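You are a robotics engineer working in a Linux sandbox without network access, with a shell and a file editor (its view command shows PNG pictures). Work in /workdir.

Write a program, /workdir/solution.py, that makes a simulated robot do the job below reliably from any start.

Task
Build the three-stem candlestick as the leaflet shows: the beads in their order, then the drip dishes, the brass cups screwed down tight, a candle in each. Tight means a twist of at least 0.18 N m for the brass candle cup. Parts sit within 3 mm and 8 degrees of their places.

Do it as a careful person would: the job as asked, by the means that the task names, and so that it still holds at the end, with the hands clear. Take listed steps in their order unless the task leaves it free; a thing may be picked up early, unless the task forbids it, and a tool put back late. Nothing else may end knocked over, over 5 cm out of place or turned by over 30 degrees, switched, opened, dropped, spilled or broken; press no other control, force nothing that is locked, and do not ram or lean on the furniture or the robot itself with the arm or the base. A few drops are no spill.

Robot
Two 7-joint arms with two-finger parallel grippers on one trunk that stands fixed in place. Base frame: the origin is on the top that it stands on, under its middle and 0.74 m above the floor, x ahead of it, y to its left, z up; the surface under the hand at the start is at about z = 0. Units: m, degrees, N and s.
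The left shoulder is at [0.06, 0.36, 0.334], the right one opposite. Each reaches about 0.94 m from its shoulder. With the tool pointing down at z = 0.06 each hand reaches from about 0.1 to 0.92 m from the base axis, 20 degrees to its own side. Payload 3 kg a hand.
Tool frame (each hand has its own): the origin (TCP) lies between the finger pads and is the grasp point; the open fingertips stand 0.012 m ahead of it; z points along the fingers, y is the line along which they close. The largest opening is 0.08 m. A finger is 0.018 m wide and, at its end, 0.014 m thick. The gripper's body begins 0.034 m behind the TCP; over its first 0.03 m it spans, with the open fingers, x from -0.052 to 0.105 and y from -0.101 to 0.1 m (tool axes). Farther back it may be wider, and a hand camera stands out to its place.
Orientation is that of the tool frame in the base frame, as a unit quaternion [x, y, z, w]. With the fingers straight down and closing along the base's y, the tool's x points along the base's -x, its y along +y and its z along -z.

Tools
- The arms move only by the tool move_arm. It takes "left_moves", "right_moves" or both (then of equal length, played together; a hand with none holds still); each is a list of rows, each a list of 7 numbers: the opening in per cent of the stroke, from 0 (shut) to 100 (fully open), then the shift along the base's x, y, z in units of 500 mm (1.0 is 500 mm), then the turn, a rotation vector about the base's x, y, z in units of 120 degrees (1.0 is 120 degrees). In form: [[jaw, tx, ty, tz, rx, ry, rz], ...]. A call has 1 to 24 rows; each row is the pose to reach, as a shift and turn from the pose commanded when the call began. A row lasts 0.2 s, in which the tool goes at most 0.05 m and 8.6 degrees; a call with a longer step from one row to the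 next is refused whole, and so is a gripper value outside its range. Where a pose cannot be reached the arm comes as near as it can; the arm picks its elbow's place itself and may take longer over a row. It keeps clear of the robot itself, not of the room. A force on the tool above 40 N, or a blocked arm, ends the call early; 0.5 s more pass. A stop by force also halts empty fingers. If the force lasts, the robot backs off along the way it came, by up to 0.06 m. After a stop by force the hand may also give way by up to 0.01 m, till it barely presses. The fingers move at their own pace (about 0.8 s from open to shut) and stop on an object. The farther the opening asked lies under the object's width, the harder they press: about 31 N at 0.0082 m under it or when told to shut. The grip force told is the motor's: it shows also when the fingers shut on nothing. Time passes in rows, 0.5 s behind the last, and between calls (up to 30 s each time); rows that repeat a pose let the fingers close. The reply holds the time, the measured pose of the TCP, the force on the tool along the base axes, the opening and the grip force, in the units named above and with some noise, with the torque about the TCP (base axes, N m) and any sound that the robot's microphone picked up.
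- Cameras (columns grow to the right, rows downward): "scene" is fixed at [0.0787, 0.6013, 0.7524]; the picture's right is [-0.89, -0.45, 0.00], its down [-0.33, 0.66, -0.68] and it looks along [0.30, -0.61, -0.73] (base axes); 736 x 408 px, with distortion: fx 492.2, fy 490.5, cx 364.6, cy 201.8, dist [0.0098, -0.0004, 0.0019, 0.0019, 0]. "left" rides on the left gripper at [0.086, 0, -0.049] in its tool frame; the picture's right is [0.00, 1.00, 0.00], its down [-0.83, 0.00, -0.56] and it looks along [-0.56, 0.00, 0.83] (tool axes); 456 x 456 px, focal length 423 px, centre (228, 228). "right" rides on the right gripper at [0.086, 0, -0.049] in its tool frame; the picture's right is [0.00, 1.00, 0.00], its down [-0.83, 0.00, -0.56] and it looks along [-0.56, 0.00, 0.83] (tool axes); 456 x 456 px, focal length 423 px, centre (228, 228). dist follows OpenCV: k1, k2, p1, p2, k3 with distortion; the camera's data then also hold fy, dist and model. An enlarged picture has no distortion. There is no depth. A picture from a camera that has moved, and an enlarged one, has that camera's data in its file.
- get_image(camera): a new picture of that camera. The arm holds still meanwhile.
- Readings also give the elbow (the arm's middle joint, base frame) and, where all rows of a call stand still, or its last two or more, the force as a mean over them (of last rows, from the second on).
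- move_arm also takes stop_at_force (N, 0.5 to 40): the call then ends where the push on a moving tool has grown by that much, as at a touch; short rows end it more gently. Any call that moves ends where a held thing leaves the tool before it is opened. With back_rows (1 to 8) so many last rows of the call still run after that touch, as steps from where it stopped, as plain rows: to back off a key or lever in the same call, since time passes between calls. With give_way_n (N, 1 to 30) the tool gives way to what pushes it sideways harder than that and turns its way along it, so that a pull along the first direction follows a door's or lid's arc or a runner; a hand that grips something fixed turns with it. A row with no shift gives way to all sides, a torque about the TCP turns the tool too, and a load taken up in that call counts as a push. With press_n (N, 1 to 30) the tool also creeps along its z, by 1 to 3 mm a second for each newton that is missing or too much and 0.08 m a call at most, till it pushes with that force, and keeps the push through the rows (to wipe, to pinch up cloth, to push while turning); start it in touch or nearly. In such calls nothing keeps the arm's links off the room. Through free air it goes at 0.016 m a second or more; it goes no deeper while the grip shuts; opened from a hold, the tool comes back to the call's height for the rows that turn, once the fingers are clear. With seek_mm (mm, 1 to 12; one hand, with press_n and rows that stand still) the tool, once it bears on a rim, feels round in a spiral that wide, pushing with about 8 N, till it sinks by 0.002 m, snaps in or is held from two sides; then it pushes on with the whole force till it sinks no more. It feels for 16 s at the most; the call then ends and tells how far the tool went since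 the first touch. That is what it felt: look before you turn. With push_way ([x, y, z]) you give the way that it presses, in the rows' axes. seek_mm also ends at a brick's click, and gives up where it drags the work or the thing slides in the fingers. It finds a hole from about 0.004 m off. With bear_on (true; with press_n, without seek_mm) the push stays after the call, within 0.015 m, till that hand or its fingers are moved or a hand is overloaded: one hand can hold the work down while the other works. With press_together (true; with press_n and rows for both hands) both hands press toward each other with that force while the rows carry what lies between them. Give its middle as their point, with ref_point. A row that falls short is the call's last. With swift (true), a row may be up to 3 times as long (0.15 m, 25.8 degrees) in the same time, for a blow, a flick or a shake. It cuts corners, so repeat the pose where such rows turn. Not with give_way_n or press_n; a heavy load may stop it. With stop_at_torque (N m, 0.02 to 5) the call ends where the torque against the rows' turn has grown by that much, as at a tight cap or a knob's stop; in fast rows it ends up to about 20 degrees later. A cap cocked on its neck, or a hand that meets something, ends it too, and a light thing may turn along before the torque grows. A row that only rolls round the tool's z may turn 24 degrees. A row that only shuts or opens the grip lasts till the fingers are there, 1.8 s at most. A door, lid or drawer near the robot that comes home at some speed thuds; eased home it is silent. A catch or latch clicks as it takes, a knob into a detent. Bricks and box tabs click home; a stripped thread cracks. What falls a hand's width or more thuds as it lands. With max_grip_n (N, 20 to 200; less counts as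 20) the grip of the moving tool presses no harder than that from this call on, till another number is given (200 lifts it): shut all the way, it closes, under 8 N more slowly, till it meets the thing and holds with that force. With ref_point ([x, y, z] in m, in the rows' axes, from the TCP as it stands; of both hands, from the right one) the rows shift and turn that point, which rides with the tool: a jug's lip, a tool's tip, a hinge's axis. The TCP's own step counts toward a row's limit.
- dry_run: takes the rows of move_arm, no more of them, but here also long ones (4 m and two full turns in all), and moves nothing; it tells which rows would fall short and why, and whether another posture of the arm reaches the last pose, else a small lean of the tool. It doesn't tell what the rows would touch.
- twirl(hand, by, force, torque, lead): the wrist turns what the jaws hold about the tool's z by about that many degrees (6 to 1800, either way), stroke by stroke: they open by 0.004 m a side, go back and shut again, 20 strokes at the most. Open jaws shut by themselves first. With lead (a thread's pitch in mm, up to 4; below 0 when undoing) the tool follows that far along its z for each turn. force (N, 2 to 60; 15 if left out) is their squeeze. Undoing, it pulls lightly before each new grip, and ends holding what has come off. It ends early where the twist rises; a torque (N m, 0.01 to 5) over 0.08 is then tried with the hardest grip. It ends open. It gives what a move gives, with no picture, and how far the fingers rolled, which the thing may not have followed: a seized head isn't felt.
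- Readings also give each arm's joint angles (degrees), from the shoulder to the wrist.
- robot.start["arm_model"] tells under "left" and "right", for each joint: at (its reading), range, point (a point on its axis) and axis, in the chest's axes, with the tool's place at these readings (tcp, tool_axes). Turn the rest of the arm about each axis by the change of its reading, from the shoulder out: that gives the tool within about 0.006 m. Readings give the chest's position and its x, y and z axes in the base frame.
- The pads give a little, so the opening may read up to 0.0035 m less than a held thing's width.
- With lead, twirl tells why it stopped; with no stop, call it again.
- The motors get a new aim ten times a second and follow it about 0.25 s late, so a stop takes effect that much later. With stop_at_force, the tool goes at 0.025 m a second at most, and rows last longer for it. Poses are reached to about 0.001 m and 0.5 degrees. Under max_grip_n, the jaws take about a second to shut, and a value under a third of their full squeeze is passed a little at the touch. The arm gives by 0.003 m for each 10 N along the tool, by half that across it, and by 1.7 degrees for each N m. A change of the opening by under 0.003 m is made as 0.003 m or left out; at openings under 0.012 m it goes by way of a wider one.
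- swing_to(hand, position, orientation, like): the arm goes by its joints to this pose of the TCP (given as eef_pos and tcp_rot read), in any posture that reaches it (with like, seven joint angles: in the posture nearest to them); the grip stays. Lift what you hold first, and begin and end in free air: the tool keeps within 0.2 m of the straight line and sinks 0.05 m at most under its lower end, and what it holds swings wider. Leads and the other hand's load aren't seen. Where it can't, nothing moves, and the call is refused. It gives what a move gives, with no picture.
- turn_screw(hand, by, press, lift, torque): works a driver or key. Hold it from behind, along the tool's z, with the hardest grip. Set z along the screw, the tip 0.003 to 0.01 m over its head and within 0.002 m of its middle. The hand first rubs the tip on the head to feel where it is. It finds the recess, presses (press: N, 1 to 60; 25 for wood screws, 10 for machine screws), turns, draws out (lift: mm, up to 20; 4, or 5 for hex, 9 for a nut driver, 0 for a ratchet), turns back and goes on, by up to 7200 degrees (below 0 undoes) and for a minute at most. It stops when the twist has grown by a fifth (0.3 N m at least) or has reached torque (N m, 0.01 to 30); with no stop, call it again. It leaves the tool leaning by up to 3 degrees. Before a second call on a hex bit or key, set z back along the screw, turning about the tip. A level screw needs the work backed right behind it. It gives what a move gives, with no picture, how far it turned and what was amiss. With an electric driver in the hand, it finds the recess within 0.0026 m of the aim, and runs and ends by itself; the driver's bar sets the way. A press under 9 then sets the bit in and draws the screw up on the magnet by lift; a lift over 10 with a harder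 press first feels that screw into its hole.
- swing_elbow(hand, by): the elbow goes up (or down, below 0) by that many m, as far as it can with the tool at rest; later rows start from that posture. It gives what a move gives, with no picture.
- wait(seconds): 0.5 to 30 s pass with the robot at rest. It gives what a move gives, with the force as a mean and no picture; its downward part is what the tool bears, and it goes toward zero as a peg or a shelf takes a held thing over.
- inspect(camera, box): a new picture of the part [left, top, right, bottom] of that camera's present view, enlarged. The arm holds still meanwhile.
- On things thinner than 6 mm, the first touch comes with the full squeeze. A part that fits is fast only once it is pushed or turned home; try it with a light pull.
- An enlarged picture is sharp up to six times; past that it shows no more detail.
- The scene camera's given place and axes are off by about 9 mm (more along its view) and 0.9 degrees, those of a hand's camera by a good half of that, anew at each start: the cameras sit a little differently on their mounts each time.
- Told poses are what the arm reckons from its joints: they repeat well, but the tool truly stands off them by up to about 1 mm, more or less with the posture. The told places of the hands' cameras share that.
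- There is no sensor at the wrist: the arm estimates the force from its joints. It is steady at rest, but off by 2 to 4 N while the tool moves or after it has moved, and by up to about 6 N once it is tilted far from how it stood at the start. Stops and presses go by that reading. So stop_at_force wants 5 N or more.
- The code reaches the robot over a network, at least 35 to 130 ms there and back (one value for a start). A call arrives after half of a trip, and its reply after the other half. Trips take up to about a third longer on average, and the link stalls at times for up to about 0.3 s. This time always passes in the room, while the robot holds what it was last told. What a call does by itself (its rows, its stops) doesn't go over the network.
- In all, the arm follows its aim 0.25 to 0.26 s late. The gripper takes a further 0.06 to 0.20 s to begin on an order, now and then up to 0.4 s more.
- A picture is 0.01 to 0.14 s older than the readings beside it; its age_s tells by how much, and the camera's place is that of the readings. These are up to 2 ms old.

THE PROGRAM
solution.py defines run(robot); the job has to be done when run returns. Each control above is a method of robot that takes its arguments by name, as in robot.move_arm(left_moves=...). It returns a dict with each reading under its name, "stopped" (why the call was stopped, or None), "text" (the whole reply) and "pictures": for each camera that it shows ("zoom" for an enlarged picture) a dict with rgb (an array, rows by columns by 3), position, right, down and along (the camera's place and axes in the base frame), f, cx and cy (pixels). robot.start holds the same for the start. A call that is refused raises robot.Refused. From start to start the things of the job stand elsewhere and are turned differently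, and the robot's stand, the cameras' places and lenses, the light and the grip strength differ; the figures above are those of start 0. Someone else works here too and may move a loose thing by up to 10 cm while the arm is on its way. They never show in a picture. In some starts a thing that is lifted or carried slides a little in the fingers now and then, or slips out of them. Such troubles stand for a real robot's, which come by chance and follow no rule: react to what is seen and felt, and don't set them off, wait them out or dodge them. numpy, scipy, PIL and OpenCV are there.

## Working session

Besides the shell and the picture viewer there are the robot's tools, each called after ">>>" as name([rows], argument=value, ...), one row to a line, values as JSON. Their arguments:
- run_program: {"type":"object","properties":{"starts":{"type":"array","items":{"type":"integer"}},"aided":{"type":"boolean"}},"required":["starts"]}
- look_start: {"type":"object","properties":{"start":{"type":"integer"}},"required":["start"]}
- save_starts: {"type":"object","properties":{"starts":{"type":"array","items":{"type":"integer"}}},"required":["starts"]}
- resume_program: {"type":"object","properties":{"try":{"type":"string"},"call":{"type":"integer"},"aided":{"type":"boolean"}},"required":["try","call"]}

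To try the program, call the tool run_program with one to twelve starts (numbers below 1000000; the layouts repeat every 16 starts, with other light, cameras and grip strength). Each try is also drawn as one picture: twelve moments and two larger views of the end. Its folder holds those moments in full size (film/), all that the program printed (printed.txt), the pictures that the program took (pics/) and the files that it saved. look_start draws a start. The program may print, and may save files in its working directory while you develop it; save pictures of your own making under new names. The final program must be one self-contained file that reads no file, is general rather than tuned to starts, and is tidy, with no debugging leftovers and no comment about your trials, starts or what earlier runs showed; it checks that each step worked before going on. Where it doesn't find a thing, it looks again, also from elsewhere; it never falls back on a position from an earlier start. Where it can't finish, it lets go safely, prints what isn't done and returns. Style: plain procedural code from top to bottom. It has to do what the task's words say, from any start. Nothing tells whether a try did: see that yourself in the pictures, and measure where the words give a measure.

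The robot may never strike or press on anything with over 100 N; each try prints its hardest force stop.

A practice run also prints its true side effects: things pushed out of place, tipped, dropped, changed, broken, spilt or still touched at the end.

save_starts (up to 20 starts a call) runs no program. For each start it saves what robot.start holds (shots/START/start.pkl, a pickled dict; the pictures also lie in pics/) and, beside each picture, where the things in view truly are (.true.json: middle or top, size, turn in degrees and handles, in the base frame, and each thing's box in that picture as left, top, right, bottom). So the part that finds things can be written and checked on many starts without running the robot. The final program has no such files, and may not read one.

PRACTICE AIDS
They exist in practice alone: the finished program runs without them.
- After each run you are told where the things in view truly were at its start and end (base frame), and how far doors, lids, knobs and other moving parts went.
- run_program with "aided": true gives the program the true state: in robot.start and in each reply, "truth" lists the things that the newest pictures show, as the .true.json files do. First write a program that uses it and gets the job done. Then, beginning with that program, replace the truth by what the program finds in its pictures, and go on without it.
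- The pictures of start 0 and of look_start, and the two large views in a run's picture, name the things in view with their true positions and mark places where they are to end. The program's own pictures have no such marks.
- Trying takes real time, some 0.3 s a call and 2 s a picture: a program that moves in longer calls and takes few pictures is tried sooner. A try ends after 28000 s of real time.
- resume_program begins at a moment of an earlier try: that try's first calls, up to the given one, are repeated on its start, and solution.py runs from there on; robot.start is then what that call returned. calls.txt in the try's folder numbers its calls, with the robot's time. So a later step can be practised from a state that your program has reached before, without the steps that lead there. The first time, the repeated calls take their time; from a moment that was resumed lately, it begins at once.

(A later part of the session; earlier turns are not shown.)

```bash
cd /workdir; head -18 runs/005_start13/printed.txt | cut -c1-260
```

```text
swing right [-20, -45, 0, 150, 0, 75, -20] -> [-20.6, -45.3, 0.4, 150.2, 0.3, 74.8, -20.5] err [-0.6  0.   0.1] dt 2.1 wall 0.5 None [] t: 2.1 | left_eef_pos: [0.5268, 0.2798, 0.364] | left_tcp_rot: [0.0, 1.0, 0.0, 0.0] | 
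swing left [0, -45, 0, 150, 0, 75, 0] -> [0.1, -45.1, -0.1, 150.0, 0.0, 75.0, 0.0] err [-0.2 -0.4  0.3] dt 1.7 wall 0.4 None [] t: 3.8 | left_eef_pos: [0.375, 0.3595, 0.3895] | left_tcp_rot: [0.0, 1.0, -0.001, 0.
swing left [-60, -45, 0, 150, 0, 75, 0] -> [-58.3, -45.1, -1.4, 150.0, -1.0, 75.1, 0.9] err [-0.1 -0.3 -0.1] dt 2.4 wall 0.7 None [] t: 6.2 | left_eef_pos: [0.2176, 0.6325, 0.3891] | left_tcp_rot: [-0.499, 0.867, 0.0,
swing left [-60, -45, 0, 150, 0, 75, -170] -> [-56.1, -45.2, -3.2, 150.1, -2.4, 75.0, -167.7] err [-0.1 -0.2 -0.3] dt 4.8 wall 1.4 None [] t: 11.0 | left_eef_pos: [0.2175, 0.6328, 0.3889] | left_tcp_rot: [0.819, 0.574, 0.00
swing left [-60, -45, 0, 150, 0, 75, 100] -> [-60.6, -45.1, 0.5, 150.1, 0.4, 74.9, 99.6] err [ 0.2 -0.2 -0.3] dt 7.1 wall 1.7 None [] t: 18.1 | left_eef_pos: [0.218, 0.6327, 0.3889] | left_tcp_rot: [0.985, -0.175, 0.0,
swing left [-62, -45, 0, 150, 0, 75, 100] -> [-61.8, -45.1, -0.1, 150.1, -0.1, 74.9, 100.3] err [-0.1 -0.3 -0.6] dt 0.8 wall 0.5 None [] t: 18.9 | left_eef_pos: [0.2081, 0.638, 0.3886] | left_tcp_rot: [0.988, -0.156, 0.0,
swing left [-80, -45, 0, 150, 0, 75, 0] -> [-81.2, -45.0, 0.9, 150.0, 0.8, 74.9, -0.9] err [-0.4  0.5 -0.4] dt 3.2 wall 0.8 None [] t: 22.1 | left_eef_pos: [0.1145, 0.6707, 0.3888] | left_tcp_rot: [-0.642, 0.767, -0.
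swing right [60, 0, 0, 110, 0, 70, 0] -> [53.3, 0.1, 6.7, 110.0, -0.1, 69.9, 0.1] err [-0.2  0.7 -0.4] dt 3.0 wall 1.0 None [] t: 25.1 | left_eef_pos: [0.1146, 0.6708, 0.3888] | left_tcp_rot: [-0.642, 0.767, 0.0
go right [0.3398 0.1251 0.2889] err [ 0.1 -1.3  0.5] 0.0 [52.7, 4.4, 7.4, 119.7, -0.7, 55.9, 0.5] [0.0, 0.2, 0.2] 0.08 []
go right [0.3398 0.1251 0.3889] err [-0.4  0.8  0.2] 0.0 [52.0, 0.1, 8.1, 109.9, 0.0, 69.9, 0.2] [0.2, 0.7, -0.4] 0.08 []
go right [0.3398 0.1251 0.2889] err [ 0.4 -0.3 -0.6] 0.0 [51.4, 4.6, 8.7, 119.5, -0.9, 55.8, 0.6] [0.7, -0.5, 0.3] 0.08 []
go right [0.3398 0.1251 0.3889] err [-0.1 -0.2  0.9] 0.0 [50.7, 0.0, 9.4, 110.0, 0.0, 70.0, 0.1] [0.2, 0.7, 0.9] 0.08 []
swing right [20, 10, 50, 110, 0, 70, 0] -> [21.3, 9.9, 48.5, 109.8, 0.3, 70.2, -0.2] err [ 0.4  0.4 -0.3] dt 2.0 wall 0.7 None [] t: 32.7 | left_eef_pos: [0.1146, 0.6708, 0.3888] | left_tcp_rot: [-0.642, 0.767, -0.
go right [0.2558 0.1674 0.3757] err [-0.3 -0.2 -0.1] 0.16 [0.6, 13.9, 72.3, 104.7, -5.4, 77.1, 4.7] [0.0, 0.1, -0.1] 0.08 []
go right [0.2558 0.1674 0.3257] err [ 0.   0.2 -0.2] 0.11 [3.5, 17.0, 69.4, 109.7, -8.3, 70.7, 6.2] [-0.1, 0.3, 0.8] 0.08 []
go right [0.2558 0.1674 0.3757] err [-0.1 -0.6  0.9] 0.0 [1.3, 13.4, 71.3, 104.7, -4.8, 77.2, 4.3] [-0.2, 0.0, -0.4] 0.08 []
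go right [0.2558 0.1674 0.3257] err [ 0.1 -0.1 -0.8] 0.0 [3.1, 17.3, 69.8, 109.8, -8.6, 70.6, 6.3] [0.6, -0.8, 0.4] 0.08 []
refused [70, 0, 0, 100, 0, 80, 0] it found no way there; nothing moved
```

View /workdir/runs/005_start13/film.png

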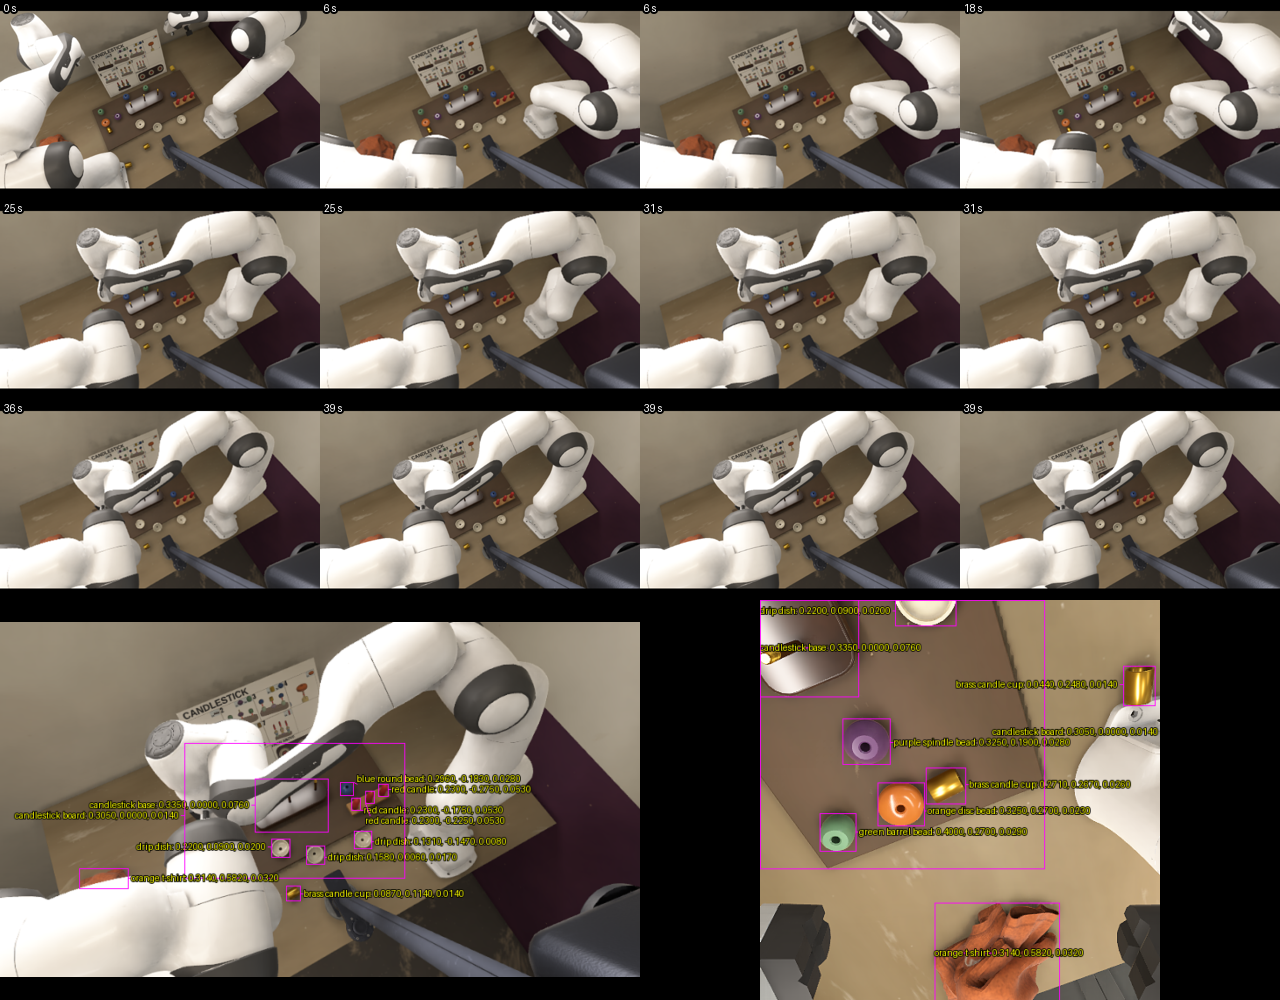

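```bash
cd /workdir
mkdir -p src; cat > src/a_head.py <<'EOF'
"""Build the three-stem candlestick: beads, drip dishes, screwed-on cups, candles.

The hand cameras are calibrated and the table is surveyed.  Every part is then
measured by fitting its shape to enlarged pictures, stood upright if need be,
put on its stem and checked.  Lengths are in metres; poses are 4 x 4 matrices
in the base frame.
"""
import cv2
import numpy as np
from scipy.optimize import least_squares
from scipy.spatial.transform import Rotation

HANDS = ("left", "right")
OTHER = {"left": "right", "right": "left"}
UP = np.array([0.0, 0.0, 1.0])
MM = 0.001

world = {}  # the robot, its last readings and all that has been measured


class Setback(Exception):
    """A step did not work out; the scene has to be looked at afresh."""

EOF
cat > src/c_geom.py <<'EOF'

# ------------------------------------------------------------------ geometry

def unit(v):
    v = np.asarray(v, float)
    return v / np.maximum(np.linalg.norm(v, axis=-1, keepdims=True), 1e-12)


def angle_between(a, b):
    return np.degrees(np.arccos(np.clip(np.sum(unit(a) * unit(b), -1), -1, 1)))


def pose(position=(0, 0, 0), rotation=np.eye(3)):
    T = np.eye(4)
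    T[:3, :3], T[:3, 3] = rotation, position
    return T


def turn(axis, degrees):
    return Rotation.from_rotvec(unit(axis) * np.radians(degrees)).as_matrix()


def shifted(T, shift):
    T = np.array(T)
    T[..., :3, 3] += shift
    return T


def backed(T, distance):
    """The tool pose drawn back along its own fingers."""
    return shifted(T, -distance * T[..., :3, 2])


def apply(T, points):
    return points @ np.swapaxes(T[..., :3, :3], -1, -2) + T[..., None, :3, 3]


def upright_to(axis):
    """The least rotation that takes z to the axis."""
    hinge = np.cross(UP, axis)
    return turn(hinge if np.linalg.norm(hinge) > 1e-9 else (1, 0, 0), angle_between(UP, axis))


def tool_rotation(yaw, lean=0.0):
    """Fingers down, turned by yaw; a positive lean raises the camera's side."""
    return turn(UP, yaw) @ turn((0, 1, 0), lean) @ np.diag([-1.0, 1.0, -1.0])


# ---------------------------------------------------------------- kinematics

def read_arm(start, hand):
    model = start["arm_model"][hand]
    chest = pose(start["chest position"], np.array(start["chest axes"]).T)
    tool = pose(model["tcp"], Rotation.from_matrix(np.array(model["tool_axes"]).T).as_matrix())
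    return {"at": np.radians(model["at"]), "range": np.radians(model["range"]),
            "point": apply(chest, np.array(model["point"])),
            "axis": unit(np.array(model["axis"]) @ chest[:3, :3].T), "tool": chest @ tool}


def forward(hand, postures):
    """Tool poses, joint points and joint axes for a batch of postures."""
    arm = world["arms"][hand]
    postures = np.atleast_2d(postures)
    T = np.tile(np.eye(4), (len(postures), 1, 1))
    points, axes = [], []
    for j in range(7):
        points.append(T[:, :3, :3] @ arm["point"][j] + T[:, :3, 3])
        axes.append(T[:, :3, :3] @ arm["axis"][j])
        K = np.cross(np.eye(3), arm["axis"][j])
        by = (postures[:, j] - arm["at"][j])[:, None, None]
        T[:, :3, :3] = T[:, :3, :3] @ (np.eye(3) + np.sin(by) * K + (1 - np.cos(by)) * (K @ K))
        T[:, :3, 3] = points[-1] - T[:, :3, :3] @ arm["point"][j]
    return T @ arm["tool"], np.stack(points, 1), np.stack(axes, 1)


def strain(hand, postures):
    """How awkward the postures are (near a limit, elbow or wrist twisted), with its gradient."""
    low, high = world["arms"][hand]["range"].T
    near_low, near_high = np.exp((low - postures) / 0.12), np.exp((postures - high) / 0.12)
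    twist = np.array([0.02, 0.03, 0.15, 0.0, 0.08, 0.0, 0.0])
    cost = (near_low + near_high + twist * postures ** 2).sum(-1)
    return cost, (near_high - near_low) / 0.12 + 2 * twist * postures


def inverse(hand, poses, postures, relax=0):
    """Postures for the poses, from the given ones; the first `relax` steps also ease the strain."""
    low, high = world["arms"][hand]["range"].T
    q = np.array(postures, float)
    for step in range(relax + 14):
        T, points, axes = forward(hand, q)
        twist = Rotation.from_matrix(poses[:, :3, :3] @ np.swapaxes(T[:, :3, :3], 1, 2)).as_rotvec()
        error = np.hstack([poses[:, :3, 3] - T[:, :3, 3], 0.3 * twist])
        J = np.concatenate([np.cross(axes, T[:, None, :3, 3] - points), 0.3 * axes], 2)
        ease = np.clip(-0.5 * strain(hand, q)[1], -0.15, 0.15) * (step < relax)
        wanted = error[..., None] - np.swapaxes(J, 1, 2) @ ease[..., None]
        change = ease + (J @ np.linalg.solve(np.swapaxes(J, 1, 2) @ J + 3e-4 * np.eye(6), wanted))[..., 0]
        change /= np.maximum(1, np.abs(change).max(1, keepdims=True) / 0.4)
        q = np.clip(q + change, low + 0.04, high - 0.04)
    return q, np.linalg.norm(error, axis=1) < 0.5 * MM


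def first_guesses(hand, poses):
    """Several starting postures for each pose: the elbow to either side, the wrist roughly rolled."""
    arm = world["arms"][hand]
    out = poses[:, :3, 3] - 0.2 * poses[:, :3, 2] - arm["point"][0]
    bearing = np.arctan2(out[:, 1], out[:, 0]) * arm["axis"][0, 2]
    far = np.clip((np.hypot(out[:, 0], out[:, 1]) - 0.3) / 0.45, 0, 1)
    guesses = []
    for elbow, wrist in ((0, 0), (0.8, 0), (-0.8, 0), (0, 1.5), (0, -1.5)):
        q = np.zeros((len(poses), 7))
        q[:, 0], q[:, 2], q[:, 4] = bearing - elbow, elbow, wrist
        q[:, 1], q[:, 3], q[:, 5] = -0.1 + far, 2.7 - 1.5 * far, 0.8
        T, _, axes = forward(hand, q)
        has, wants = T[:, :3, 1], poses[:, :3, 1]
        roll = np.arctan2(np.sum(np.cross(has, wants) * axes[:, 6], 1), np.sum(has * wants, 1))
        middle = arm["range"][6].mean()
        q[:, 6] = (roll - middle + np.pi) % (2 * np.pi) - np.pi + middle
        guesses.append(q)
    return np.stack(guesses, 1)

EOF
cat > src/d_coll.py <<'EOF'

# ---------------------------------------------------------------- collisions

def box(T, half, rounding=0.0):
    return {"pose": T, "half": np.array(half, float) - rounding, "rounding": rounding}


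def cylinder(centre, axis, radius, half_length, rounding=0.0):
    return box(pose(centre, upright_to(axis)), (radius, half_length), rounding)


def capsule(a, b, radius):
    a, b = np.asarray(a, float), np.asarray(b, float)
    return cylinder((a + b) / 2, b - a, radius, np.linalg.norm(b - a) / 2 + radius, radius)


def distance_to(shape, points):
    local = np.abs((points - shape["pose"][:3, 3]) @ shape["pose"][:3, :3])
    if len(shape["half"]) == 2:
        local = np.stack([np.hypot(local[..., 0], local[..., 1]), local[..., 2]], -1)
    over = local - shape["half"]
    outside = np.sqrt(np.sum(np.maximum(over, 0) ** 2, -1))
    return outside + np.minimum(over.max(-1), 0) - shape["rounding"]


def clearance(balls, shapes):
    """The least gap, up to FAR_ENOUGH, between each set of balls (x, y, z, radius) and the shapes."""
    centres = balls[..., :3].mean(1)
    spread = (np.linalg.norm(balls[..., :3] - centres[:, None], axis=-1) + balls[..., 3]).max(1)
    gaps = np.full(len(balls), FAR_ENOUGH)
    for shape in shapes:
        near = np.flatnonzero(distance_to(shape, centres) - spread < gaps)
        if len(near):
            gap = distance_to(shape, balls[near, :, :3]) - balls[near, :, 3]
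            gaps[near] = np.minimum(gaps[near], gap.min(1))
    return gaps


def box_skin(low, high, step, margin):
    """Balls all over the faces of a box."""
    ticks = [np.linspace(a, b, int(np.ceil((b - a) / step)) + 1) for a, b in zip(low, high)]
    grid = np.stack(np.meshgrid(*ticks), -1).reshape(-1, 3)
    skin = grid[(np.isclose(grid, low) | np.isclose(grid, high)).any(1)]
    return np.column_stack([skin, np.full(len(skin), margin)])


def gripper_balls(opening):
    """The fingers and the gripper's body, in the tool frame, as separate sets of balls."""
    finger = box_skin((-0.009, 0, -0.034), (0.009, 0.014, 0.012), 0.008, 0.001)
    finger[:, 1] += opening / 2 + np.clip(-finger[:, 2] - 0.004, 0, 0.03) * 0.45 * (finger[:, 1] > 0)
    camera = box_skin((-0.014, -0.015, -0.028), (0.014, 0.015, 0.002), 0.015, 0.004)
    camera[:, :3] = apply(CAMERA_MOUNT @ pose(rotation=turn(UP, 90)), camera[:, :3]) + (0.0, 0, -0.004)
    return [np.vstack([finger, finger * (1, -1, 1, 1)]),
            box_skin((-0.018, -0.1, -0.06), (0.018, 0.1, -0.035), 0.013, 0.005),
            np.vstack([camera, box_skin((-0.052, -0.018, -0.082), (-0.03, 0.018, -0.044), 0.013, 0.004),
                       [(x, 0, -0.1 + 0.33 * (x - 0.03), 0.012) for x in (0.04, 0.055, 0.07)]]),
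            np.array([(0, y, z, 0.032) for y in np.linspace(-0.08, 0.08, 7) for z in (-0.08, -0.115)]
                     + [(0, 0, z, 0.055) for z in (-0.145, -0.18, -0.215, -0.25)])]


def part_balls(kind, grip):
    """A held part in the tool frame; grip is its pose there."""
    ring = np.radians(np.arange(0, 360, 30))
    skin = np.array([(r * np.cos(a), r * np.sin(a), z) for r, z in KINDS[kind]["outline"] for a in ring]) * MM
    return np.column_stack([apply(grip, skin), np.zeros(len(skin))])


def tool_clearance(poses, ball_sets, shapes):
    gaps = np.full(len(poses), FAR_ENOUGH)
    for balls in ball_sets:
        free = np.flatnonzero(gaps > -0.002)
        radii = np.broadcast_to(balls[:, 3:], (len(free), len(balls), 1))
        placed = np.concatenate([apply(poses[free], balls[:, :3]), radii], 2)
        gaps[free] = np.minimum(gaps[free], clearance(placed, shapes))
    return gaps


def link_balls(hand, postures):
    """The arm from above the shoulder to the wrist."""
    _, point, axis = forward(hand, postures)
    along = unit(np.sum((point[:, 4] - point[:, 3]) * axis[:, 4], 1, keepdims=True) * axis[:, 4])
    balls = [(point[:, 1] + t * (point[:, 2] - point[:, 1]), 0.07) for t in (0.7, 0.9)]
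    balls += [(point[:, 3] + side * axis[:, 3], 0.07) for side in (-0.05, 0.05)]
    balls += [(point[:, 4] - back * along, 0.07) for back in (0.32, 0.25)]
    balls += [(point[:, 4] - back * along + side * axis[:, 5], radius)
              for back in (0.17, 0.09, 0.0) for side, radius in ((0.0, 0.062), (0.07, 0.06))]
    return np.stack([np.column_stack([c, np.full(len(c), r)]) for c, r in balls], 1)


def robot_shapes(hand):
    """What the hand has to keep clear of on the robot itself: trunk, both pedestals, the other arm."""
    shapes = [capsule((0, 0, 0), (0, 0, 0.9), 0.04), box(pose((0, 0, 0.0)), (0.085, 0.045, 0.05)),
              box(pose((0, 0, 0.95)), (0.13, 0.15, 0.15))]
    for side in HANDS:
        shoulder = world["arms"][side]["point"][0]
        foot = shoulder * (1, 1, 0)
        shapes += [capsule(foot, shoulder, 0.075), capsule(foot + (-0.09, 0, 0.04), foot + (-0.02, 0, 0.04), 0.08),
                   box(pose(foot + (-0.04, 0, 0)), (0.115, 0.096, 0.03), 0.02)]
    T, point, axis = (v[0] for v in forward(OTHER[hand], posture(OTHER[hand])))
    shapes += [capsule(point[1] - 0.06 * axis[1], point[1] + 0.06 * axis[1], 0.08),
               capsule(point[1], point[2], 0.085), capsule(point[3], point[4], 0.11),
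               capsule(point[4], T[:3, 3] - 0.07 * T[:3, 2], 0.13)]
    return shapes


def part_shape(part):
    kind = KINDS[part["kind"]]
    return cylinder(part["centre"], part["axis"], kind["radius"], kind["height"] / 2, kind["rounding"])


def obstacles(hand, without=()):
    parts = [part_shape(p) for p in world["parts"] if not any(p is skipped for skipped in without)]
    return robot_shapes(hand) + world["room"] + stand_shapes() + parts


def postures_for(hand, poses, shapes):
    """The easiest clear posture for each pose, and its strain (infinite where there is none)."""
    guesses = first_guesses(hand, poses)
    count = guesses.shape[1]
    q, reached = inverse(hand, np.repeat(poses, count, 0), guesses.reshape(-1, 7), relax=26)
    cost = np.where(reached, strain(hand, q)[0], np.inf)
    gaps = clearance(link_balls(hand, q[reached]), shapes)
    cost[reached] += np.where(gaps > 0, 20 * (FAR_ENOUGH - gaps), np.inf)
    best = cost.reshape(-1, count).argmin(1) + count * np.arange(len(poses))
    return q[best], cost[best]

EOF
cat > src/e_move.py <<'EOF'

# -------------------------------------------------------------------- motion

def call(control, **arguments):
    """Use a control of the robot and keep its readings."""
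    reply = getattr(world["robot"], control)(**arguments)
    if "t" in reply:
        world["readings"] = reply
    return reply


def tool_pose(hand):
    readings = world["readings"]
    return pose(readings[hand + "_eef_pos"], Rotation.from_quat(readings[hand + "_tcp_rot"]).as_matrix())


def posture(hand):
    return np.radians(world["readings"][hand + "_joint angles"])


def grip_width(hand):
    return world["readings"][hand + "_grip_width"]


def rows_to(hand, T, step):
    """Rows of move_arm along the straight line to the pose."""
    now = tool_pose(hand)
    shift = T[:3, 3] - now[:3, 3]
    twist = Rotation.from_matrix(T[:3, :3] @ now[:3, :3].T).as_rotvec(degrees=True)
    count = int(np.clip(np.ceil(max(np.linalg.norm(shift) / step, np.linalg.norm(twist) / 6)), 1, 23))
    jaw = 100 * world["opening"][hand] / FULL_OPENING
    return [[float(v) for v in (jaw, *(shift * t / 0.5), *(twist * t / 120))]
            for t in np.arange(1, count + 1) / count]


def slide(hand, T, step=0.02, **options):
    """Move straight to a pose near by; tell why the move stopped, if it did."""
    return call("move_arm", **{hand + "_moves": rows_to(hand, T, step)}, **options)["stopped"]


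def set_jaws(hand, opening, **options):
    world["opening"][hand] = float(np.clip(opening, 0, FULL_OPENING))
    slide(hand, tool_pose(hand), **options)


def carried_balls(hand):
    held = world["held"]
    load = [part_balls(held["part"]["kind"], held["grip"])] if held and held["hand"] == hand else []
    return gripper_balls(grip_width(hand)) + load


def swing_is_clear(hand, start, end, shapes):
    """Whether the joints can go straight from one posture to the other, with more room on the way."""
    t = np.linspace(0, 1, 4 + int(np.abs(end - start).sum() / 0.06))
    path = start + t[:, None] * (end - start)
    T = forward(hand, path)[0]
    gaps = np.minimum(tool_clearance(T, carried_balls(hand), shapes), clearance(link_balls(hand, path), shapes))
    places = T[:, :3, 3]
    from_start, from_end = (np.linalg.norm(places - places[i], axis=1) for i in (0, -1))
    needed = np.minimum(np.minimum(gaps[0] + 0.1 * from_start, gaps[-1] + 0.1 * from_end) - 0.002, SWING_ROOM)
    line = unit(places[-1] - places[0])
    astray = np.linalg.norm(np.cross(places - places[0], line), axis=1).max()
    return (gaps >= needed).all() and astray < 0.17 and places[:, 2].min() > places[[0, -1], 2].min() - 0.04


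def raised(hand, q, rise):
    T = shifted(forward(hand, q)[0], rise * UP)
    return inverse(hand, T, [q])[0][0]


def routes(hand, goal):
    """Lists of postures that lead to the goal, the lowest and shortest first."""
    start, home = posture(hand), np.radians(READY)
    yield [goal]
    for rise in (0.03, 0.07, 0.13, 0.22):
        yield [raised(hand, (start + goal) / 2, rise), goal]
        top = max(forward(hand, np.array([start, goal]))[0][:, 2, 3]) + rise
        ends = [raised(hand, q, min(top - forward(hand, q)[0][0, 2, 3], 0.3)) for q in (start, goal)]
        yield [ends[0], goal]
        yield [ends[1], goal]
        yield ends + [goal]
        yield [ends[0], raised(hand, (ends[0] + ends[1]) / 2, rise), ends[1], goal]
    for rise in (0.0, 0.1, 0.2):
        home[6] = (start[6] + goal[6]) / 2
        yield [raised(hand, start, rise), home, raised(hand, goal, rise), goal]


def swing(hand, q, T=None):
    T = forward(hand, q)[0][0] if T is None else T
    return call("swing_to", hand=hand, position=T[:3, 3].tolist(), like=np.degrees(q).tolist(),
                orientation=Rotation.from_matrix(T[:3, :3]).as_quat().tolist())["stopped"]


def travel(hand, goal):
    """Bring the arm to a posture through free air; tell whether it got there."""
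    held = world["held"]
    shapes = obstacles(hand, [held["part"]] if held else [])
    for _ in range(3):
        legs = ((route, zip([posture(hand)] + route, route)) for route in routes(hand, goal))
        clear = (route for route, pairs in legs if all(swing_is_clear(hand, a, b, shapes) for a, b in pairs))
        for route in clear:
            done = 0
            try:
                for q in route:
                    stopped = swing(hand, q)
                    if stopped:
                        raise Setback(f"the {hand} arm was stopped on its way: {stopped}")
                    done += 1
                return True
            except world["robot"].Refused:
                if done:
                    break
        else:
            return False
    return False


def take_turn(hand):
    """Lean the other arm back, out of this one's way."""
    idle = OTHER[hand]
    parked = np.radians(PARKED)
    parked[6] = posture(idle)[6]
    if np.abs(posture(idle) - parked).max() > 0.3 and not travel(idle, parked):
        raise Setback(f"the {idle} arm could not be moved aside")

EOF
cat > src/b_const.py <<'EOF'

FULL_OPENING = 0.08
FAR_ENOUGH = 0.03   # gaps beyond this count as free
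SWING_ROOM = 0.02   # room kept while the arm swings
READY = (0, -35, 0, 135, 0, 80, 0)    # joint angles, degrees
PARKED = (0, -85, 0, 115, 0, 80, 0)
CAMERA_MOUNT = np.array([[0, -0.829, -0.5592, 0.086], [1, 0, 0, 0], [0, -0.5592, 0.829, -0.049], [0, 0, 0, 1]])
EOF
cat > dev/build.sh <<'EOF'
#!/bin/bash
# usage: build.sh out extra-files...
cd /workdir; out=$1; shift; cat src/[a-y]_*.py "$@" > $out
EOF
chmod +x dev/build.sh
cat > dev/stub.py <<'EOF'
def K(d,h,ro,out=None): return dict(radius=d/2*MM,height=h*MM,rounding=ro*MM,outline=[(d/2,-h/2),(d/2,h/2)])
KINDS={'green':K(36,34,4),'blue':K(42,32,10),'purple':K(44,32,10),'yellow':K(30,30,1),'orange':K(50,22,6),'dish':K(54,16,2),'cup':K(28,34,1),'candle':K(20,82,2)}
def kind_of(n):
    for k in ('cup','dish','green','blue','purple','yellow','orange d'):
        if k in n: return k.split()[0]
    return 'candle' if n=='red candle' else None
def stand_shapes():
    b=world['base']
    return [box(pose(b+(0,0,.022)),(.045,.125,.011))]+[capsule(b+(0,y,0),b+(0,y,z-.004),.006) for y,z in((-.09,.122),(0,.14),(.09,.122))]
def setup(robot,things=None):
    s=robot.start
    world.update(robot=robot,readings=s,arms={h:read_arm(s,h) for h in HANDS},opening={h:.08 for h in HANDS},held=None)
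    T=things or s['truth']
    world['parts']=[dict(kind=kind_of(o['name']),centre=np.array(o['centre']),axis=UP.copy(),tilt=o['tilt']) for o in T if kind_of(o['name'])]
    c=np.mean([p['centre'] for p in world['parts'] if p['kind']=='candle'],0)
    b=world['base']=np.array([c[0]+.105,c[1]+.225,0])
    world['room']=[box(pose((0,0,-.5)),(3,3,.5)),box(pose(b+(-.03,0,0)),(.15,.32,.012)),box(pose(b+(.86,0,0)),(.5,3,3)),box(pose(b+(0,-1.19,0)),(3,.5,3)),
       box(pose(b+(.15,0,0),turn((0,1,0),30))@pose((.05,0,.155)),(.05,.2,.155)),box(pose(b+(-.105,-.225,.02)),(.02,.075,.008))]
EOF
dev/build.sh dev/lib.py dev/stub.py
cat > dev/fake.py <<'EOF'
import pickle,json
class Fake:
    class Refused(Exception): pass
    def __init__(s,i):
        s.start=pickle.load(open(f'/workdir/shots/{i}/start.pkl','rb'))
        s.start['truth']=json.load(open(f'/workdir/shots/{i}/pics/000_scene.true.json'))['things']
EOF
cd dev; python3 - <<'EOF'
from lib import *
from fake import Fake
import time
np.set_printoptions(precision=3,suppress=True,linewidth=200)
setup(Fake(0))
print(gripper_balls(.04)[2][:26].min(0),gripper_balls(.04)[2][:26].max(0),[len(b) for b in gripper_balls(.04)])
print(forward('left',np.radians([PARKED,READY]))[0][:,:3,3],forward('left',np.radians([PARKED,READY]))[1][:,3])
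for h in HANDS:
    world['readings']=dict(world['readings']); world['readings'][OTHER[h]+'_joint angles']=PARKED
    sh=robot_shapes(h)+world['room']
    xs=np.arange(.05,.6,.05); ys=np.arange(.5,-.55,-.05)
    P=np.array([pose((x,y,.03),tool_rotation(yaw)) for x in xs for y in ys for yaw in range(0,360,45)])
    t=time.time(); ok=tool_clearance(P,gripper_balls(.05),sh)>0; t1=time.time()
    q,c=postures_for(h,P,sh); print(h,t1-t,time.time()-t1)
    ok=(ok&np.isfinite(c)).reshape(len(xs),len(ys),-1).sum(2)
    print(ys)
    for x,r in zip(xs,ok): print(round(x,2),r)
EOF
```

```text
[ 0.073 -0.015 -0.084  0.004] [ 0.113  0.015 -0.044  0.004] [148, 174, 73, 18]
[[0.097 0.36  0.829]
 [0.426 0.36  0.448]] [[-0.248  0.36   0.444]
 [-0.054  0.36   0.64 ]]
left 0.27013683319091797 2.2338027954101562
[ 0.5   0.45  0.4   0.35  0.3   0.25  0.2   0.15  0.1   0.05  0.   -0.05 -0.1  -0.15 -0.2  -0.25 -0.3  -0.35 -0.4  -0.45 -0.5 ]
0.05 [0 0 0 0 0 0 2 8 2 0 0 0 0 1 0 0 0 0 0 0 0]
0.1 [0 0 0 0 0 0 2 8 4 2 1 2 4 7 0 0 0 0 0 0 0]
0.15 [5 0 0 0 0 0 7 8 7 8 5 8 8 7 7 0 0 0 0 0 0]
0.2 [8 5 0 0 2 5 8 8 8 8 8 8 8 7 7 5 2 0 0 0 0]
0.25 [8 8 8 7 8 8 8 7 8 8 8 8 8 4 2 2 3 6 1 0 0]
0.3 [7 8 8 8 8 7 8 8 8 8 8 8 8 2 0 0 2 7 8 0 0]
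0.35 [8 8 8 8 8 8 8 8 8 8 8 8 8 8 8 8 8 8 0 0 0]
0.4 [8 8 8 8 8 8 8 8 8 8 8 8 8 8 8 8 8 8 0 0 0]
0.45 [8 8 8 8 8 8 8 8 8 8 8 8 8 8 8 8 8 0 0 0 0]
0.5 [8 8 8 8 8 5 2 1 1 1 1 1 1 1 2 5 7 0 0 0 0]
0.55 [8 8 8 8 6 2 0 0 0 0 0 0 0 0 0 1 0 0 0 0 0]
right 0.25127243995666504 2.337968587875366
[ 0.5   0.45  0.4   0.35  0.3   0.25  0.2   0.15  0.1   0.05  0.   -0.05 -0.1  -0.15 -0.2  -0.25 -0.3  -0.35 -0.4  -0.45 -0.5 ]
0.05 [0 0 0 0 0 0 0 0 0 0 0 0 2 7 0 0 0 0 0 0 0]
0.1 [0 0 0 0 0 0 0 0 0 0 1 2 4 7 2 0 0 0 0 0 0]
0.15 [0 0 0 0 0 0 0 0 1 1 5 8 7 8 7 0 0 0 0 0 5]
0.2 [0 0 0 0 0 5 7 7 7 7 7 8 8 8 8 5 2 0 0 5 8]
0.25 [0 0 0 1 7 7 7 8 8 8 8 8 8 3 2 2 4 7 8 8 8]
0.3 [0 0 7 7 7 7 8 8 8 8 8 8 8 2 0 0 2 8 8 8 7]
0.35 [0 0 0 8 8 8 8 8 8 8 8 8 8 8 8 8 8 8 8 8 8]
0.4 [0 0 0 8 8 8 8 8 8 8 8 8 8 8 8 8 8 8 8 8 8]
0.45 [0 0 0 0 8 8 8 8 8 8 8 8 8 8 8 8 8 8 8 8 8]
0.5 [0 0 0 0 7 5 2 1 1 1 1 1 1 1 2 5 8 8 8 8 8]
0.55 [0 0 0 0 0 1 0 0 0 0 0 0 0 0 0 2 6 8 8 8 8]
```

```bash
cd /workdir; cat > dev/collect.py <<'EOF'
import pickle,time
DATA=[]
def viewpose(t,dist,yaw,lean):
    R=tool_rotation(yaw,lean); c=np.array(t)-R@CAMERA_MOUNT[:3,2]*dist
    return pose(c-R@CAMERA_MOUNT[:3,3],R)
def snap(h,tag,box=None,**kw):
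    r=call('inspect',camera=h,box=box) if box else call('get_image',camera=h)
    p=dict(r['pictures']['zoom' if box else h]); p['rgb']=cv2.imencode('.png',p['rgb'])[1]
    DATA.append(dict(hand=h,tag=tag,pic=p,box=box,width=grip_width(h),q=posture(h),**kw)); return p
def goto(h,T):
    q,c=postures_for(h,T[None],obstacles(h))
    if not np.isfinite(c[0]) or tool_clearance(T[None],gripper_balls(.08),obstacles(h))[0]<0: print('no posture',h,T[:3,3]); return False
    if not travel(h,q[0]): print('no route',h,T[:3,3],np.degrees(q[0]).round()); return False
    print('at',h,T[:3,3].round(3),np.degrees(q[0]).round(),np.degrees(posture(h)-q[0]).round(),world['readings']['t'])
    return True
def zooms(h,pic,targets,view):
    for name,c,half in targets:
        d=np.array(c)-pic['position']; z=d@pic['along']
        u=np.array([228+pic['f']*(d@pic['right'])/z,228+pic['f']*(d@pic['down'])/z]); s=max(38,half*pic['f']/z)
        if u.min()<s*.7 or u.max()>456-s*.7: continue
        u=np.clip(u,s,456-s)
        snap(h,'zoom',[int(u[0]-s),int(u[1]-s),int(u[0]-s)+int(2*s),int(u[1]-s)+int(2*s)],name=name,centre=np.array(c),view=view)
def run(robot):
    setup(robot); b=world['base']
    targets=[(p['kind'],p['centre'],.055 if p['kind']=='candle' else .04) for p in world['parts']]+[('stem',b+(0,y,z-.008),.025) for y,z in((-.09,.122),(0,.14),(.09,.122))]
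    for h,s in (('left',1),('right',-1)):
        take_turn(h)
        for i,(t,d,yaw,lean) in enumerate((((.38,.2*s,0),.52,0,30),((.42,0,0),.48,-50*s,12),((.42,0,0),.48,50*s,12),((.45,0,0.05),.42,0,-5),((.17,.12*s,0),.5,-110*s,20),((.3,-.2*s,0),.5,-70*s,15))):
            if goto(h,viewpose(t,d,yaw,lean)):
                pic=snap(h,'wide',view=i)
                if i in(0,1,4,5): zooms(h,pic,targets,i)
                if i==0:
                    for o in (.05,.02,.0,.08):
                        set_jaws(h,o); snap(h,'fingers')
    pickle.dump(dict(data=DATA,truth=robot.start['truth'],base=b),open('data.pkl','wb'))
EOF
dev/build.sh solution.py dev/stub.py dev/collect.py
```

```text
(no output)
```

>>> run_program(starts=[2], aided=true)

```text
start 2: the program crashed; ended at 45 s after 51 calls; force stops 1, the hardest at 40 N; side effects: none; picture: runs/006_start2/film.png
truly, at the start (base frame, m): green barrel bead middle [0.485, 0.258, 0.029], turned 21.0 degrees; blue round bead middle [0.483, -0.131, 0.028], turned -158.0 degrees; drip dish middle [0.217, 0.094, 0.02], turned 36.0 degrees; purple spindle bead middle [0.385, 0.178, 0.028], turned -118.0 degrees; yellow drum bead middle [0.415, -0.313, 0.027], turned -163.0 degrees; orange disc bead middle [0.374, 0.31, 0.023], turned -173.0 degrees; drip dish middle [0.236, 0.0, 0.02], turned -113.0 degrees; green barrel bead middle [0.518, -0.024, 0.018], turned 90.0 degrees; blue round bead middle [0.527, 0.164, 0.02], turned -55.0 degrees; drip dish middle [0.172, -0.174, 0.008], turned 127.0 degrees; red candle middle [0.28, -0.175, 0.053], turned -90.0 degrees; red candle middle [0.28, -0.225, 0.053], turned -90.0 degrees; red candle middle [0.28, -0.275, 0.053], turned -90.0 degrees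; brass candle cup middle [0.313, 0.147, 0.026], turned 32.0 degrees; brass candle cup middle [0.314, 0.356, 0.017], turned 92.0 degrees; brass candle cup middle [0.227, 0.288, 0.026], turned -6.0 degrees
truly, at the end (base frame, m): green barrel bead middle [0.485, 0.258, 0.029], turned 21.0 degrees; blue round bead middle [0.483, -0.131, 0.028], turned -158.0 degrees; drip dish middle [0.217, 0.094, 0.02], turned 36.0 degrees; purple spindle bead middle [0.385, 0.178, 0.028], turned -118.0 degrees; yellow drum bead middle [0.415, -0.313, 0.027], turned -163.0 degrees; orange disc bead middle [0.374, 0.31, 0.023], turned -173.0 degrees; drip dish middle [0.236, 0.0, 0.02], turned -113.0 degrees; green barrel bead middle [0.518, -0.024, 0.018], turned 90.0 degrees; blue round bead middle [0.527, 0.164, 0.02], turned -55.0 degrees; drip dish middle [0.172, -0.174, 0.008], turned 127.0 degrees; red candle middle [0.28, -0.175, 0.053], turned -90.0 degrees; red candle middle [0.28, -0.225, 0.053], turned -90.0 degrees; red candle middle [0.28, -0.275, 0.053], turned -90.0 degrees; brass candle cup middle [0.313, 0.147, 0.026], turned 32.0 degrees; brass candle cup middle [0.314, 0.356, 0.017], turned 92.0 degrees; brass candle cup middle [0.227, 0.288, 0.026], turned -6.0 degrees
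at left [0.394 0.2   0.433] [ 18. -15.   2. 119.  10. 105.  19.] [-1. -0.  1.  0.  0.  0. -0.] 7.1
at left [0.352 0.081 0.379] [ 38. -20.   5. 130.   0.  81.  -7.] [-0.  0.  0. -0. -0.  0. -0.] 15.7
at left [ 0.352 -0.081  0.379] [ 43.  -7.   9. 120.  14.  65.  97.] [-3. -0.  3. -0.  0.  0. -0.] 20.8
at left [0.276 0.    0.335] [ 53. -24.   8. 143.  -1.  58.  60.] [-3. -0.  3.  0.  2. -0. -2.] 22.7
at left [0.189 0.173 0.41 ] [ 58. -53.   7. 150.  -9.  96. -49.] [-1. -0.  0.  0.  0. -0. -0.] 26.3
no posture left [ 0.26839567 -0.11316782  0.40315326]
Traceback (most recent call last):
  File "solution.py", line 448, in run
    if goto(h,viewpose(t,d,yaw,lean)):
       ~~~~^^^^^^^^^^^^^^^^^^^^^^^^^^
  File "solution.py", line 432, in goto
    if not travel(h,q[0]): print('no route',h,T[:3,3],np.degrees(q[0]).round()); return False
           ~~~~~~^^^^^^^^
  File "solution.py", line 383, in travel
    raise Setback(f"the {hand} arm was stopped on its way: {stopped}")
<run_path>.Setback: the right arm was stopped on its way: stopped (right hand): the force on the tool passed its limit at 40 N (the readings are from after the stop); the commanded pose is now the measured one
```

View /workdir/runs/006_start2/film.png

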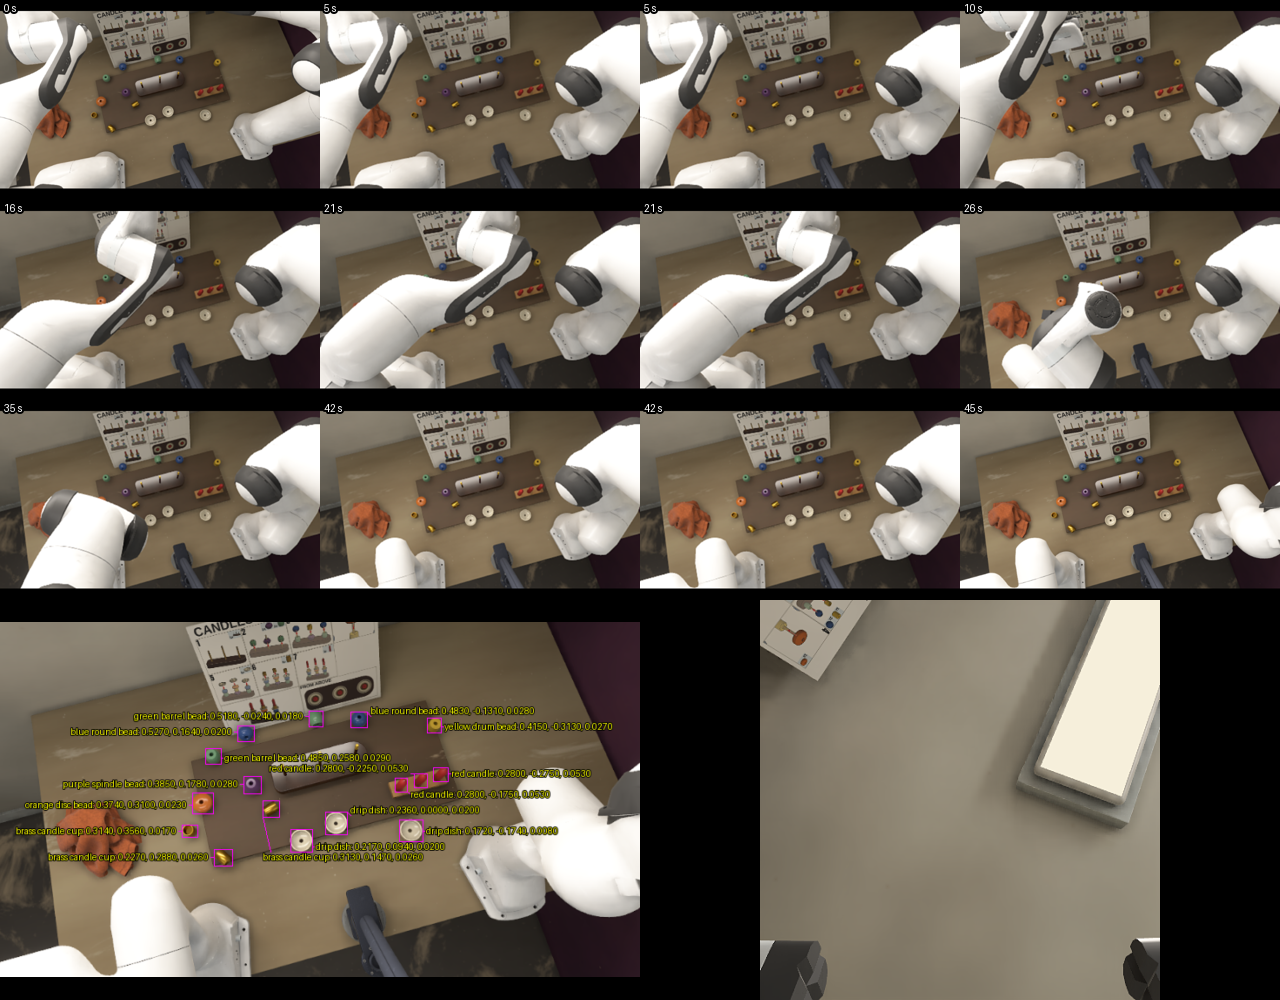

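```bash
cd /workdir; cat runs/006_start2/printed.txt | head -10; tail -8 runs/006_start2/calls.txt; ls runs/006_start2/film
```

```text
at left [0.394 0.2   0.433] [ 18. -15.   2. 119.  10. 105.  19.] [-1. -0.  1.  0.  0.  0. -0.] 7.1
at left [0.352 0.081 0.379] [ 38. -20.   5. 130.   0.  81.  -7.] [-0.  0.  0. -0. -0.  0. -0.] 15.7
at left [ 0.352 -0.081  0.379] [ 43.  -7.   9. 120.  14.  65.  97.] [-3. -0.  3. -0.  0.  0. -0.] 20.8
at left [0.276 0.    0.335] [ 53. -24.   8. 143.  -1.  58.  60.] [-3. -0.  3.  0.  2. -0. -2.] 22.7
at left [0.189 0.173 0.41 ] [ 58. -53.   7. 150.  -9.  96. -49.] [-1. -0.  0.  0.  0. -0. -0.] 26.3
no posture left [ 0.26839567 -0.11316782  0.40315326]
Traceback (most recent call last):
44 26.9 s inspect
45 27.0 s inspect
46 27.2 s inspect
47 28.4 s swing_to
48 30.8 s swing_to
49 35.3 s swing_to
50 42.4 s swing_to
51 45.2 s swing_to
00_0s.png
01_5s.png
02_5s.png
03_10s.png
04_16s.png
05_21s.png
06_21s.png
07_26s.png
08_35s.png
09_42s.png
10_42s.png
11_45s.png
```

```bash
cd /workdir; cat > dev/trace.py <<'EOF'
_call=call
def call(control,**a):
    if control!='swing_to': return _call(control,**a)
    h=a['hand']; q0=np.degrees(posture(h)); t0=world['readings']['t']
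    try: r=_call(control,**a)
    except Exception as e:
        print('   swing REFUSED',h,q0.round(),np.round(a['like']),e); raise
    d=np.degrees(posture(h))-a['like']; exp=.75+np.abs(q0-a['like']).max()/42
    if TRACE or np.abs(d).max()>10 or r['t']-t0>exp+1: print('   swing',h,q0.round(),np.round(a['like']),'off',d.round(),'dt',round(r['t']-t0,1),'expected',round(exp,1),r['stopped'])
    return r
TRACE=True
EOF
cat > dev/t1.py <<'EOF'
def run(robot):
    setup(robot)
    take_turn('left')
    goto('left',viewpose((.17,.12,0),.5,-110,20))
    take_turn('right')
    robot.get_image(camera='scene')
EOF
dev/build.sh solution.py dev/stub.py dev/trace.py dev/collect.py dev/t1.py
```

```text
(no output)
```

>>> run_program(starts=[2], aided=true)

```text
start 2: the program ran to its end; ended at 23 s after 7 calls; force stops 0; side effects: none; picture: runs/007_start2/film.png
truly, at the start (base frame, m): green barrel bead middle [0.485, 0.258, 0.029], turned 21.0 degrees; blue round bead middle [0.483, -0.131, 0.028], turned -158.0 degrees; drip dish middle [0.217, 0.094, 0.02], turned 36.0 degrees; purple spindle bead middle [0.385, 0.178, 0.028], turned -118.0 degrees; yellow drum bead middle [0.415, -0.313, 0.027], turned -163.0 degrees; orange disc bead middle [0.374, 0.31, 0.023], turned -173.0 degrees; drip dish middle [0.236, 0.0, 0.02], turned -113.0 degrees; green barrel bead middle [0.518, -0.024, 0.018], turned 90.0 degrees; blue round bead middle [0.527, 0.164, 0.02], turned -55.0 degrees; drip dish middle [0.172, -0.174, 0.008], turned 127.0 degrees; red candle middle [0.28, -0.175, 0.053], turned -90.0 degrees; red candle middle [0.28, -0.225, 0.053], turned -90.0 degrees; red candle middle [0.28, -0.275, 0.053], turned -90.0 degrees;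 brass candle cup middle [0.313, 0.147, 0.026], turned 32.0 degrees; brass candle cup middle [0.314, 0.356, 0.017], turned 92.0 degrees; brass candle cup middle [0.227, 0.288, 0.026], turned -6.0 degrees
truly, at the end (base frame, m): green barrel bead middle [0.485, 0.258, 0.029], turned 21.0 degrees; blue round bead middle [0.483, -0.131, 0.028], turned -158.0 degrees; drip dish middle [0.217, 0.094, 0.02], turned 36.0 degrees; purple spindle bead middle [0.385, 0.178, 0.028], turned -118.0 degrees; yellow drum bead middle [0.415, -0.313, 0.027], turned -163.0 degrees; orange disc bead middle [0.374, 0.31, 0.023], turned -173.0 degrees; drip dish middle [0.236, 0.0, 0.02], turned -113.0 degrees; green barrel bead middle [0.518, -0.024, 0.018], turned 90.0 degrees; blue round bead middle [0.527, 0.164, 0.02], turned -55.0 degrees; drip dish middle [0.172, -0.174, 0.008], turned 127.0 degrees; red candle middle [0.28, -0.175, 0.053], turned -90.0 degrees; red candle middle [0.28, -0.225, 0.053], turned -90.0 degrees; red candle middle [0.28, -0.275, 0.053], turned -90.0 degrees; brass candle cup middle [0.313, 0.147, 0.026], turned 32.0 degrees; brass candle cup middle [0.314, 0.356, 0.017], turned 92.0 degrees; brass candle cup middle [0.227, 0.288, 0.026], turned -6.0 degrees
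   swing right [  9.   5.   4. 119.  -0.  56.  14.] [  0. -85.   0. 115.   0.  80.  14.] off [-143.   38.  -20.   -9.  100.   84.  -57.] dt 5.2 expected 2.9 None
   swing left [  4. -19.   2. 136.   1.  63.   6.] [ 58. -53.   7. 150.  -9.  96. -49.] off [-1. -0.  1.  0.  0. -0. -0.] dt 2.4 expected 2.1 None
at left [0.189 0.173 0.41 ] [ 58. -53.   7. 150.  -9.  96. -49.] [-1. -0.  1.  0.  0. -0. -0.] 7.6
   swing left [ 57. -54.   8. 150.  -9.  96. -49.] [ 57. -54.   8. 150.  -9.  96. -49.] off [-0.  0.  0. -0.  0.  0.  0.] dt 1.2 expected 0.8 None
   swing left [ 57. -54.   8. 150.  -9.  96. -49.] [  0. -35.   0. 135.   0.  80. -49.] off [ 1.  0. -1.  0. -0.  0.  0.] dt 2.4 expected 2.1 None
   swing left [  1. -35.  -1. 135.  -0.  80. -49.] [  0. -85.   0. 115.   0.  80. -49.] off [-130.   34.  -22.   -9.   91.   75.  -59.] dt 4.5 expected 1.9 None
   swing left [-130.  -51.  -22.  106.   91.  155. -108.] [  0. -85.   0. 115.   0.  80. -49.] off [ 90.  20.  22.  -7. -66.  44.  51.] dt 7.0 expected 3.9 None
```

```bash
cd /workdir; cat > dev/t1.py <<'EOF'
def follow(h,goal):
    start=posture(h); n=int(np.abs(goal-start).max()/np.radians(5))+2
    P=forward(h,start+np.linspace(0,1,n+1)[1:,None]*(goal-start))[0]; t0=world['readings']['t']
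    for k in range(0,n,14):
        now=tool_pose(h)
        rows=[[100.,*map(float,(T[:3,3]-now[:3,3])/.5),*map(float,Rotation.from_matrix(T[:3,:3]@now[:3,:3].T).as_rotvec(degrees=True)/120)] for T in P[k:k+14]]
        try: r=call('move_arm',**{h+'_moves':rows},swift=True)
        except Exception as e: print(e); return
    print('follow',h,np.degrees(goal).round(),'off',np.degrees(posture(h)-goal).round(),'dt',round(r['t']-t0,1),r['stopped'],'err',((tool_pose(h)-P[-1])[:3,3]*1000).round(1))
def run(robot):
    setup(robot)
    R=np.radians
    follow('right',R(READY)); follow('right',R(PARKED)); 
    follow('left',R(READY))
    for q in ([0,-55,0,125,0,80,0],[0,-65,0,125,0,80,0],[0,-72,0,125,0,80,0],[0,-78,0,125,0,80,0],[0,-85,0,125,0,80,0],
              [0,-40,0,165,0,80,0],[0,-50,0,170,0,80,0],[0,-35,0,135,0,80,112],[0,-35,0,135,0,80,-202],[0,-35,0,135,0,-25,0],[30,-20,0,135,0,165,0],[0,-30,70,135,40,80,0],[70,-30,-70,135,-40,80,0],[50,30,0,50,0,100,0]):
        try: swing('left',R(q))
        except Exception as e: pass
        if np.abs(posture('left')-R(q)).max()>.3: swing('left',R(READY))
    swing('left',R(READY))
    for q in ([0,-30,70,135,40,80,0],[70,-30,-70,135,-40,80,0],[58,-53,7,150,-9,96,-49],READY,PARKED,[43,-7,9,120,14,65,97],[60,30,0,70,0,80,-150],[10,-30,0,160,0,60,50],[50,10,0,120,-60,60,0],[40,10,0,120,60,60,0],READY):
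        follow('left',R(q))
EOF
dev/build.sh solution.py dev/stub.py dev/trace.py dev/collect.py dev/t1.py
```

```text
(no output)
```

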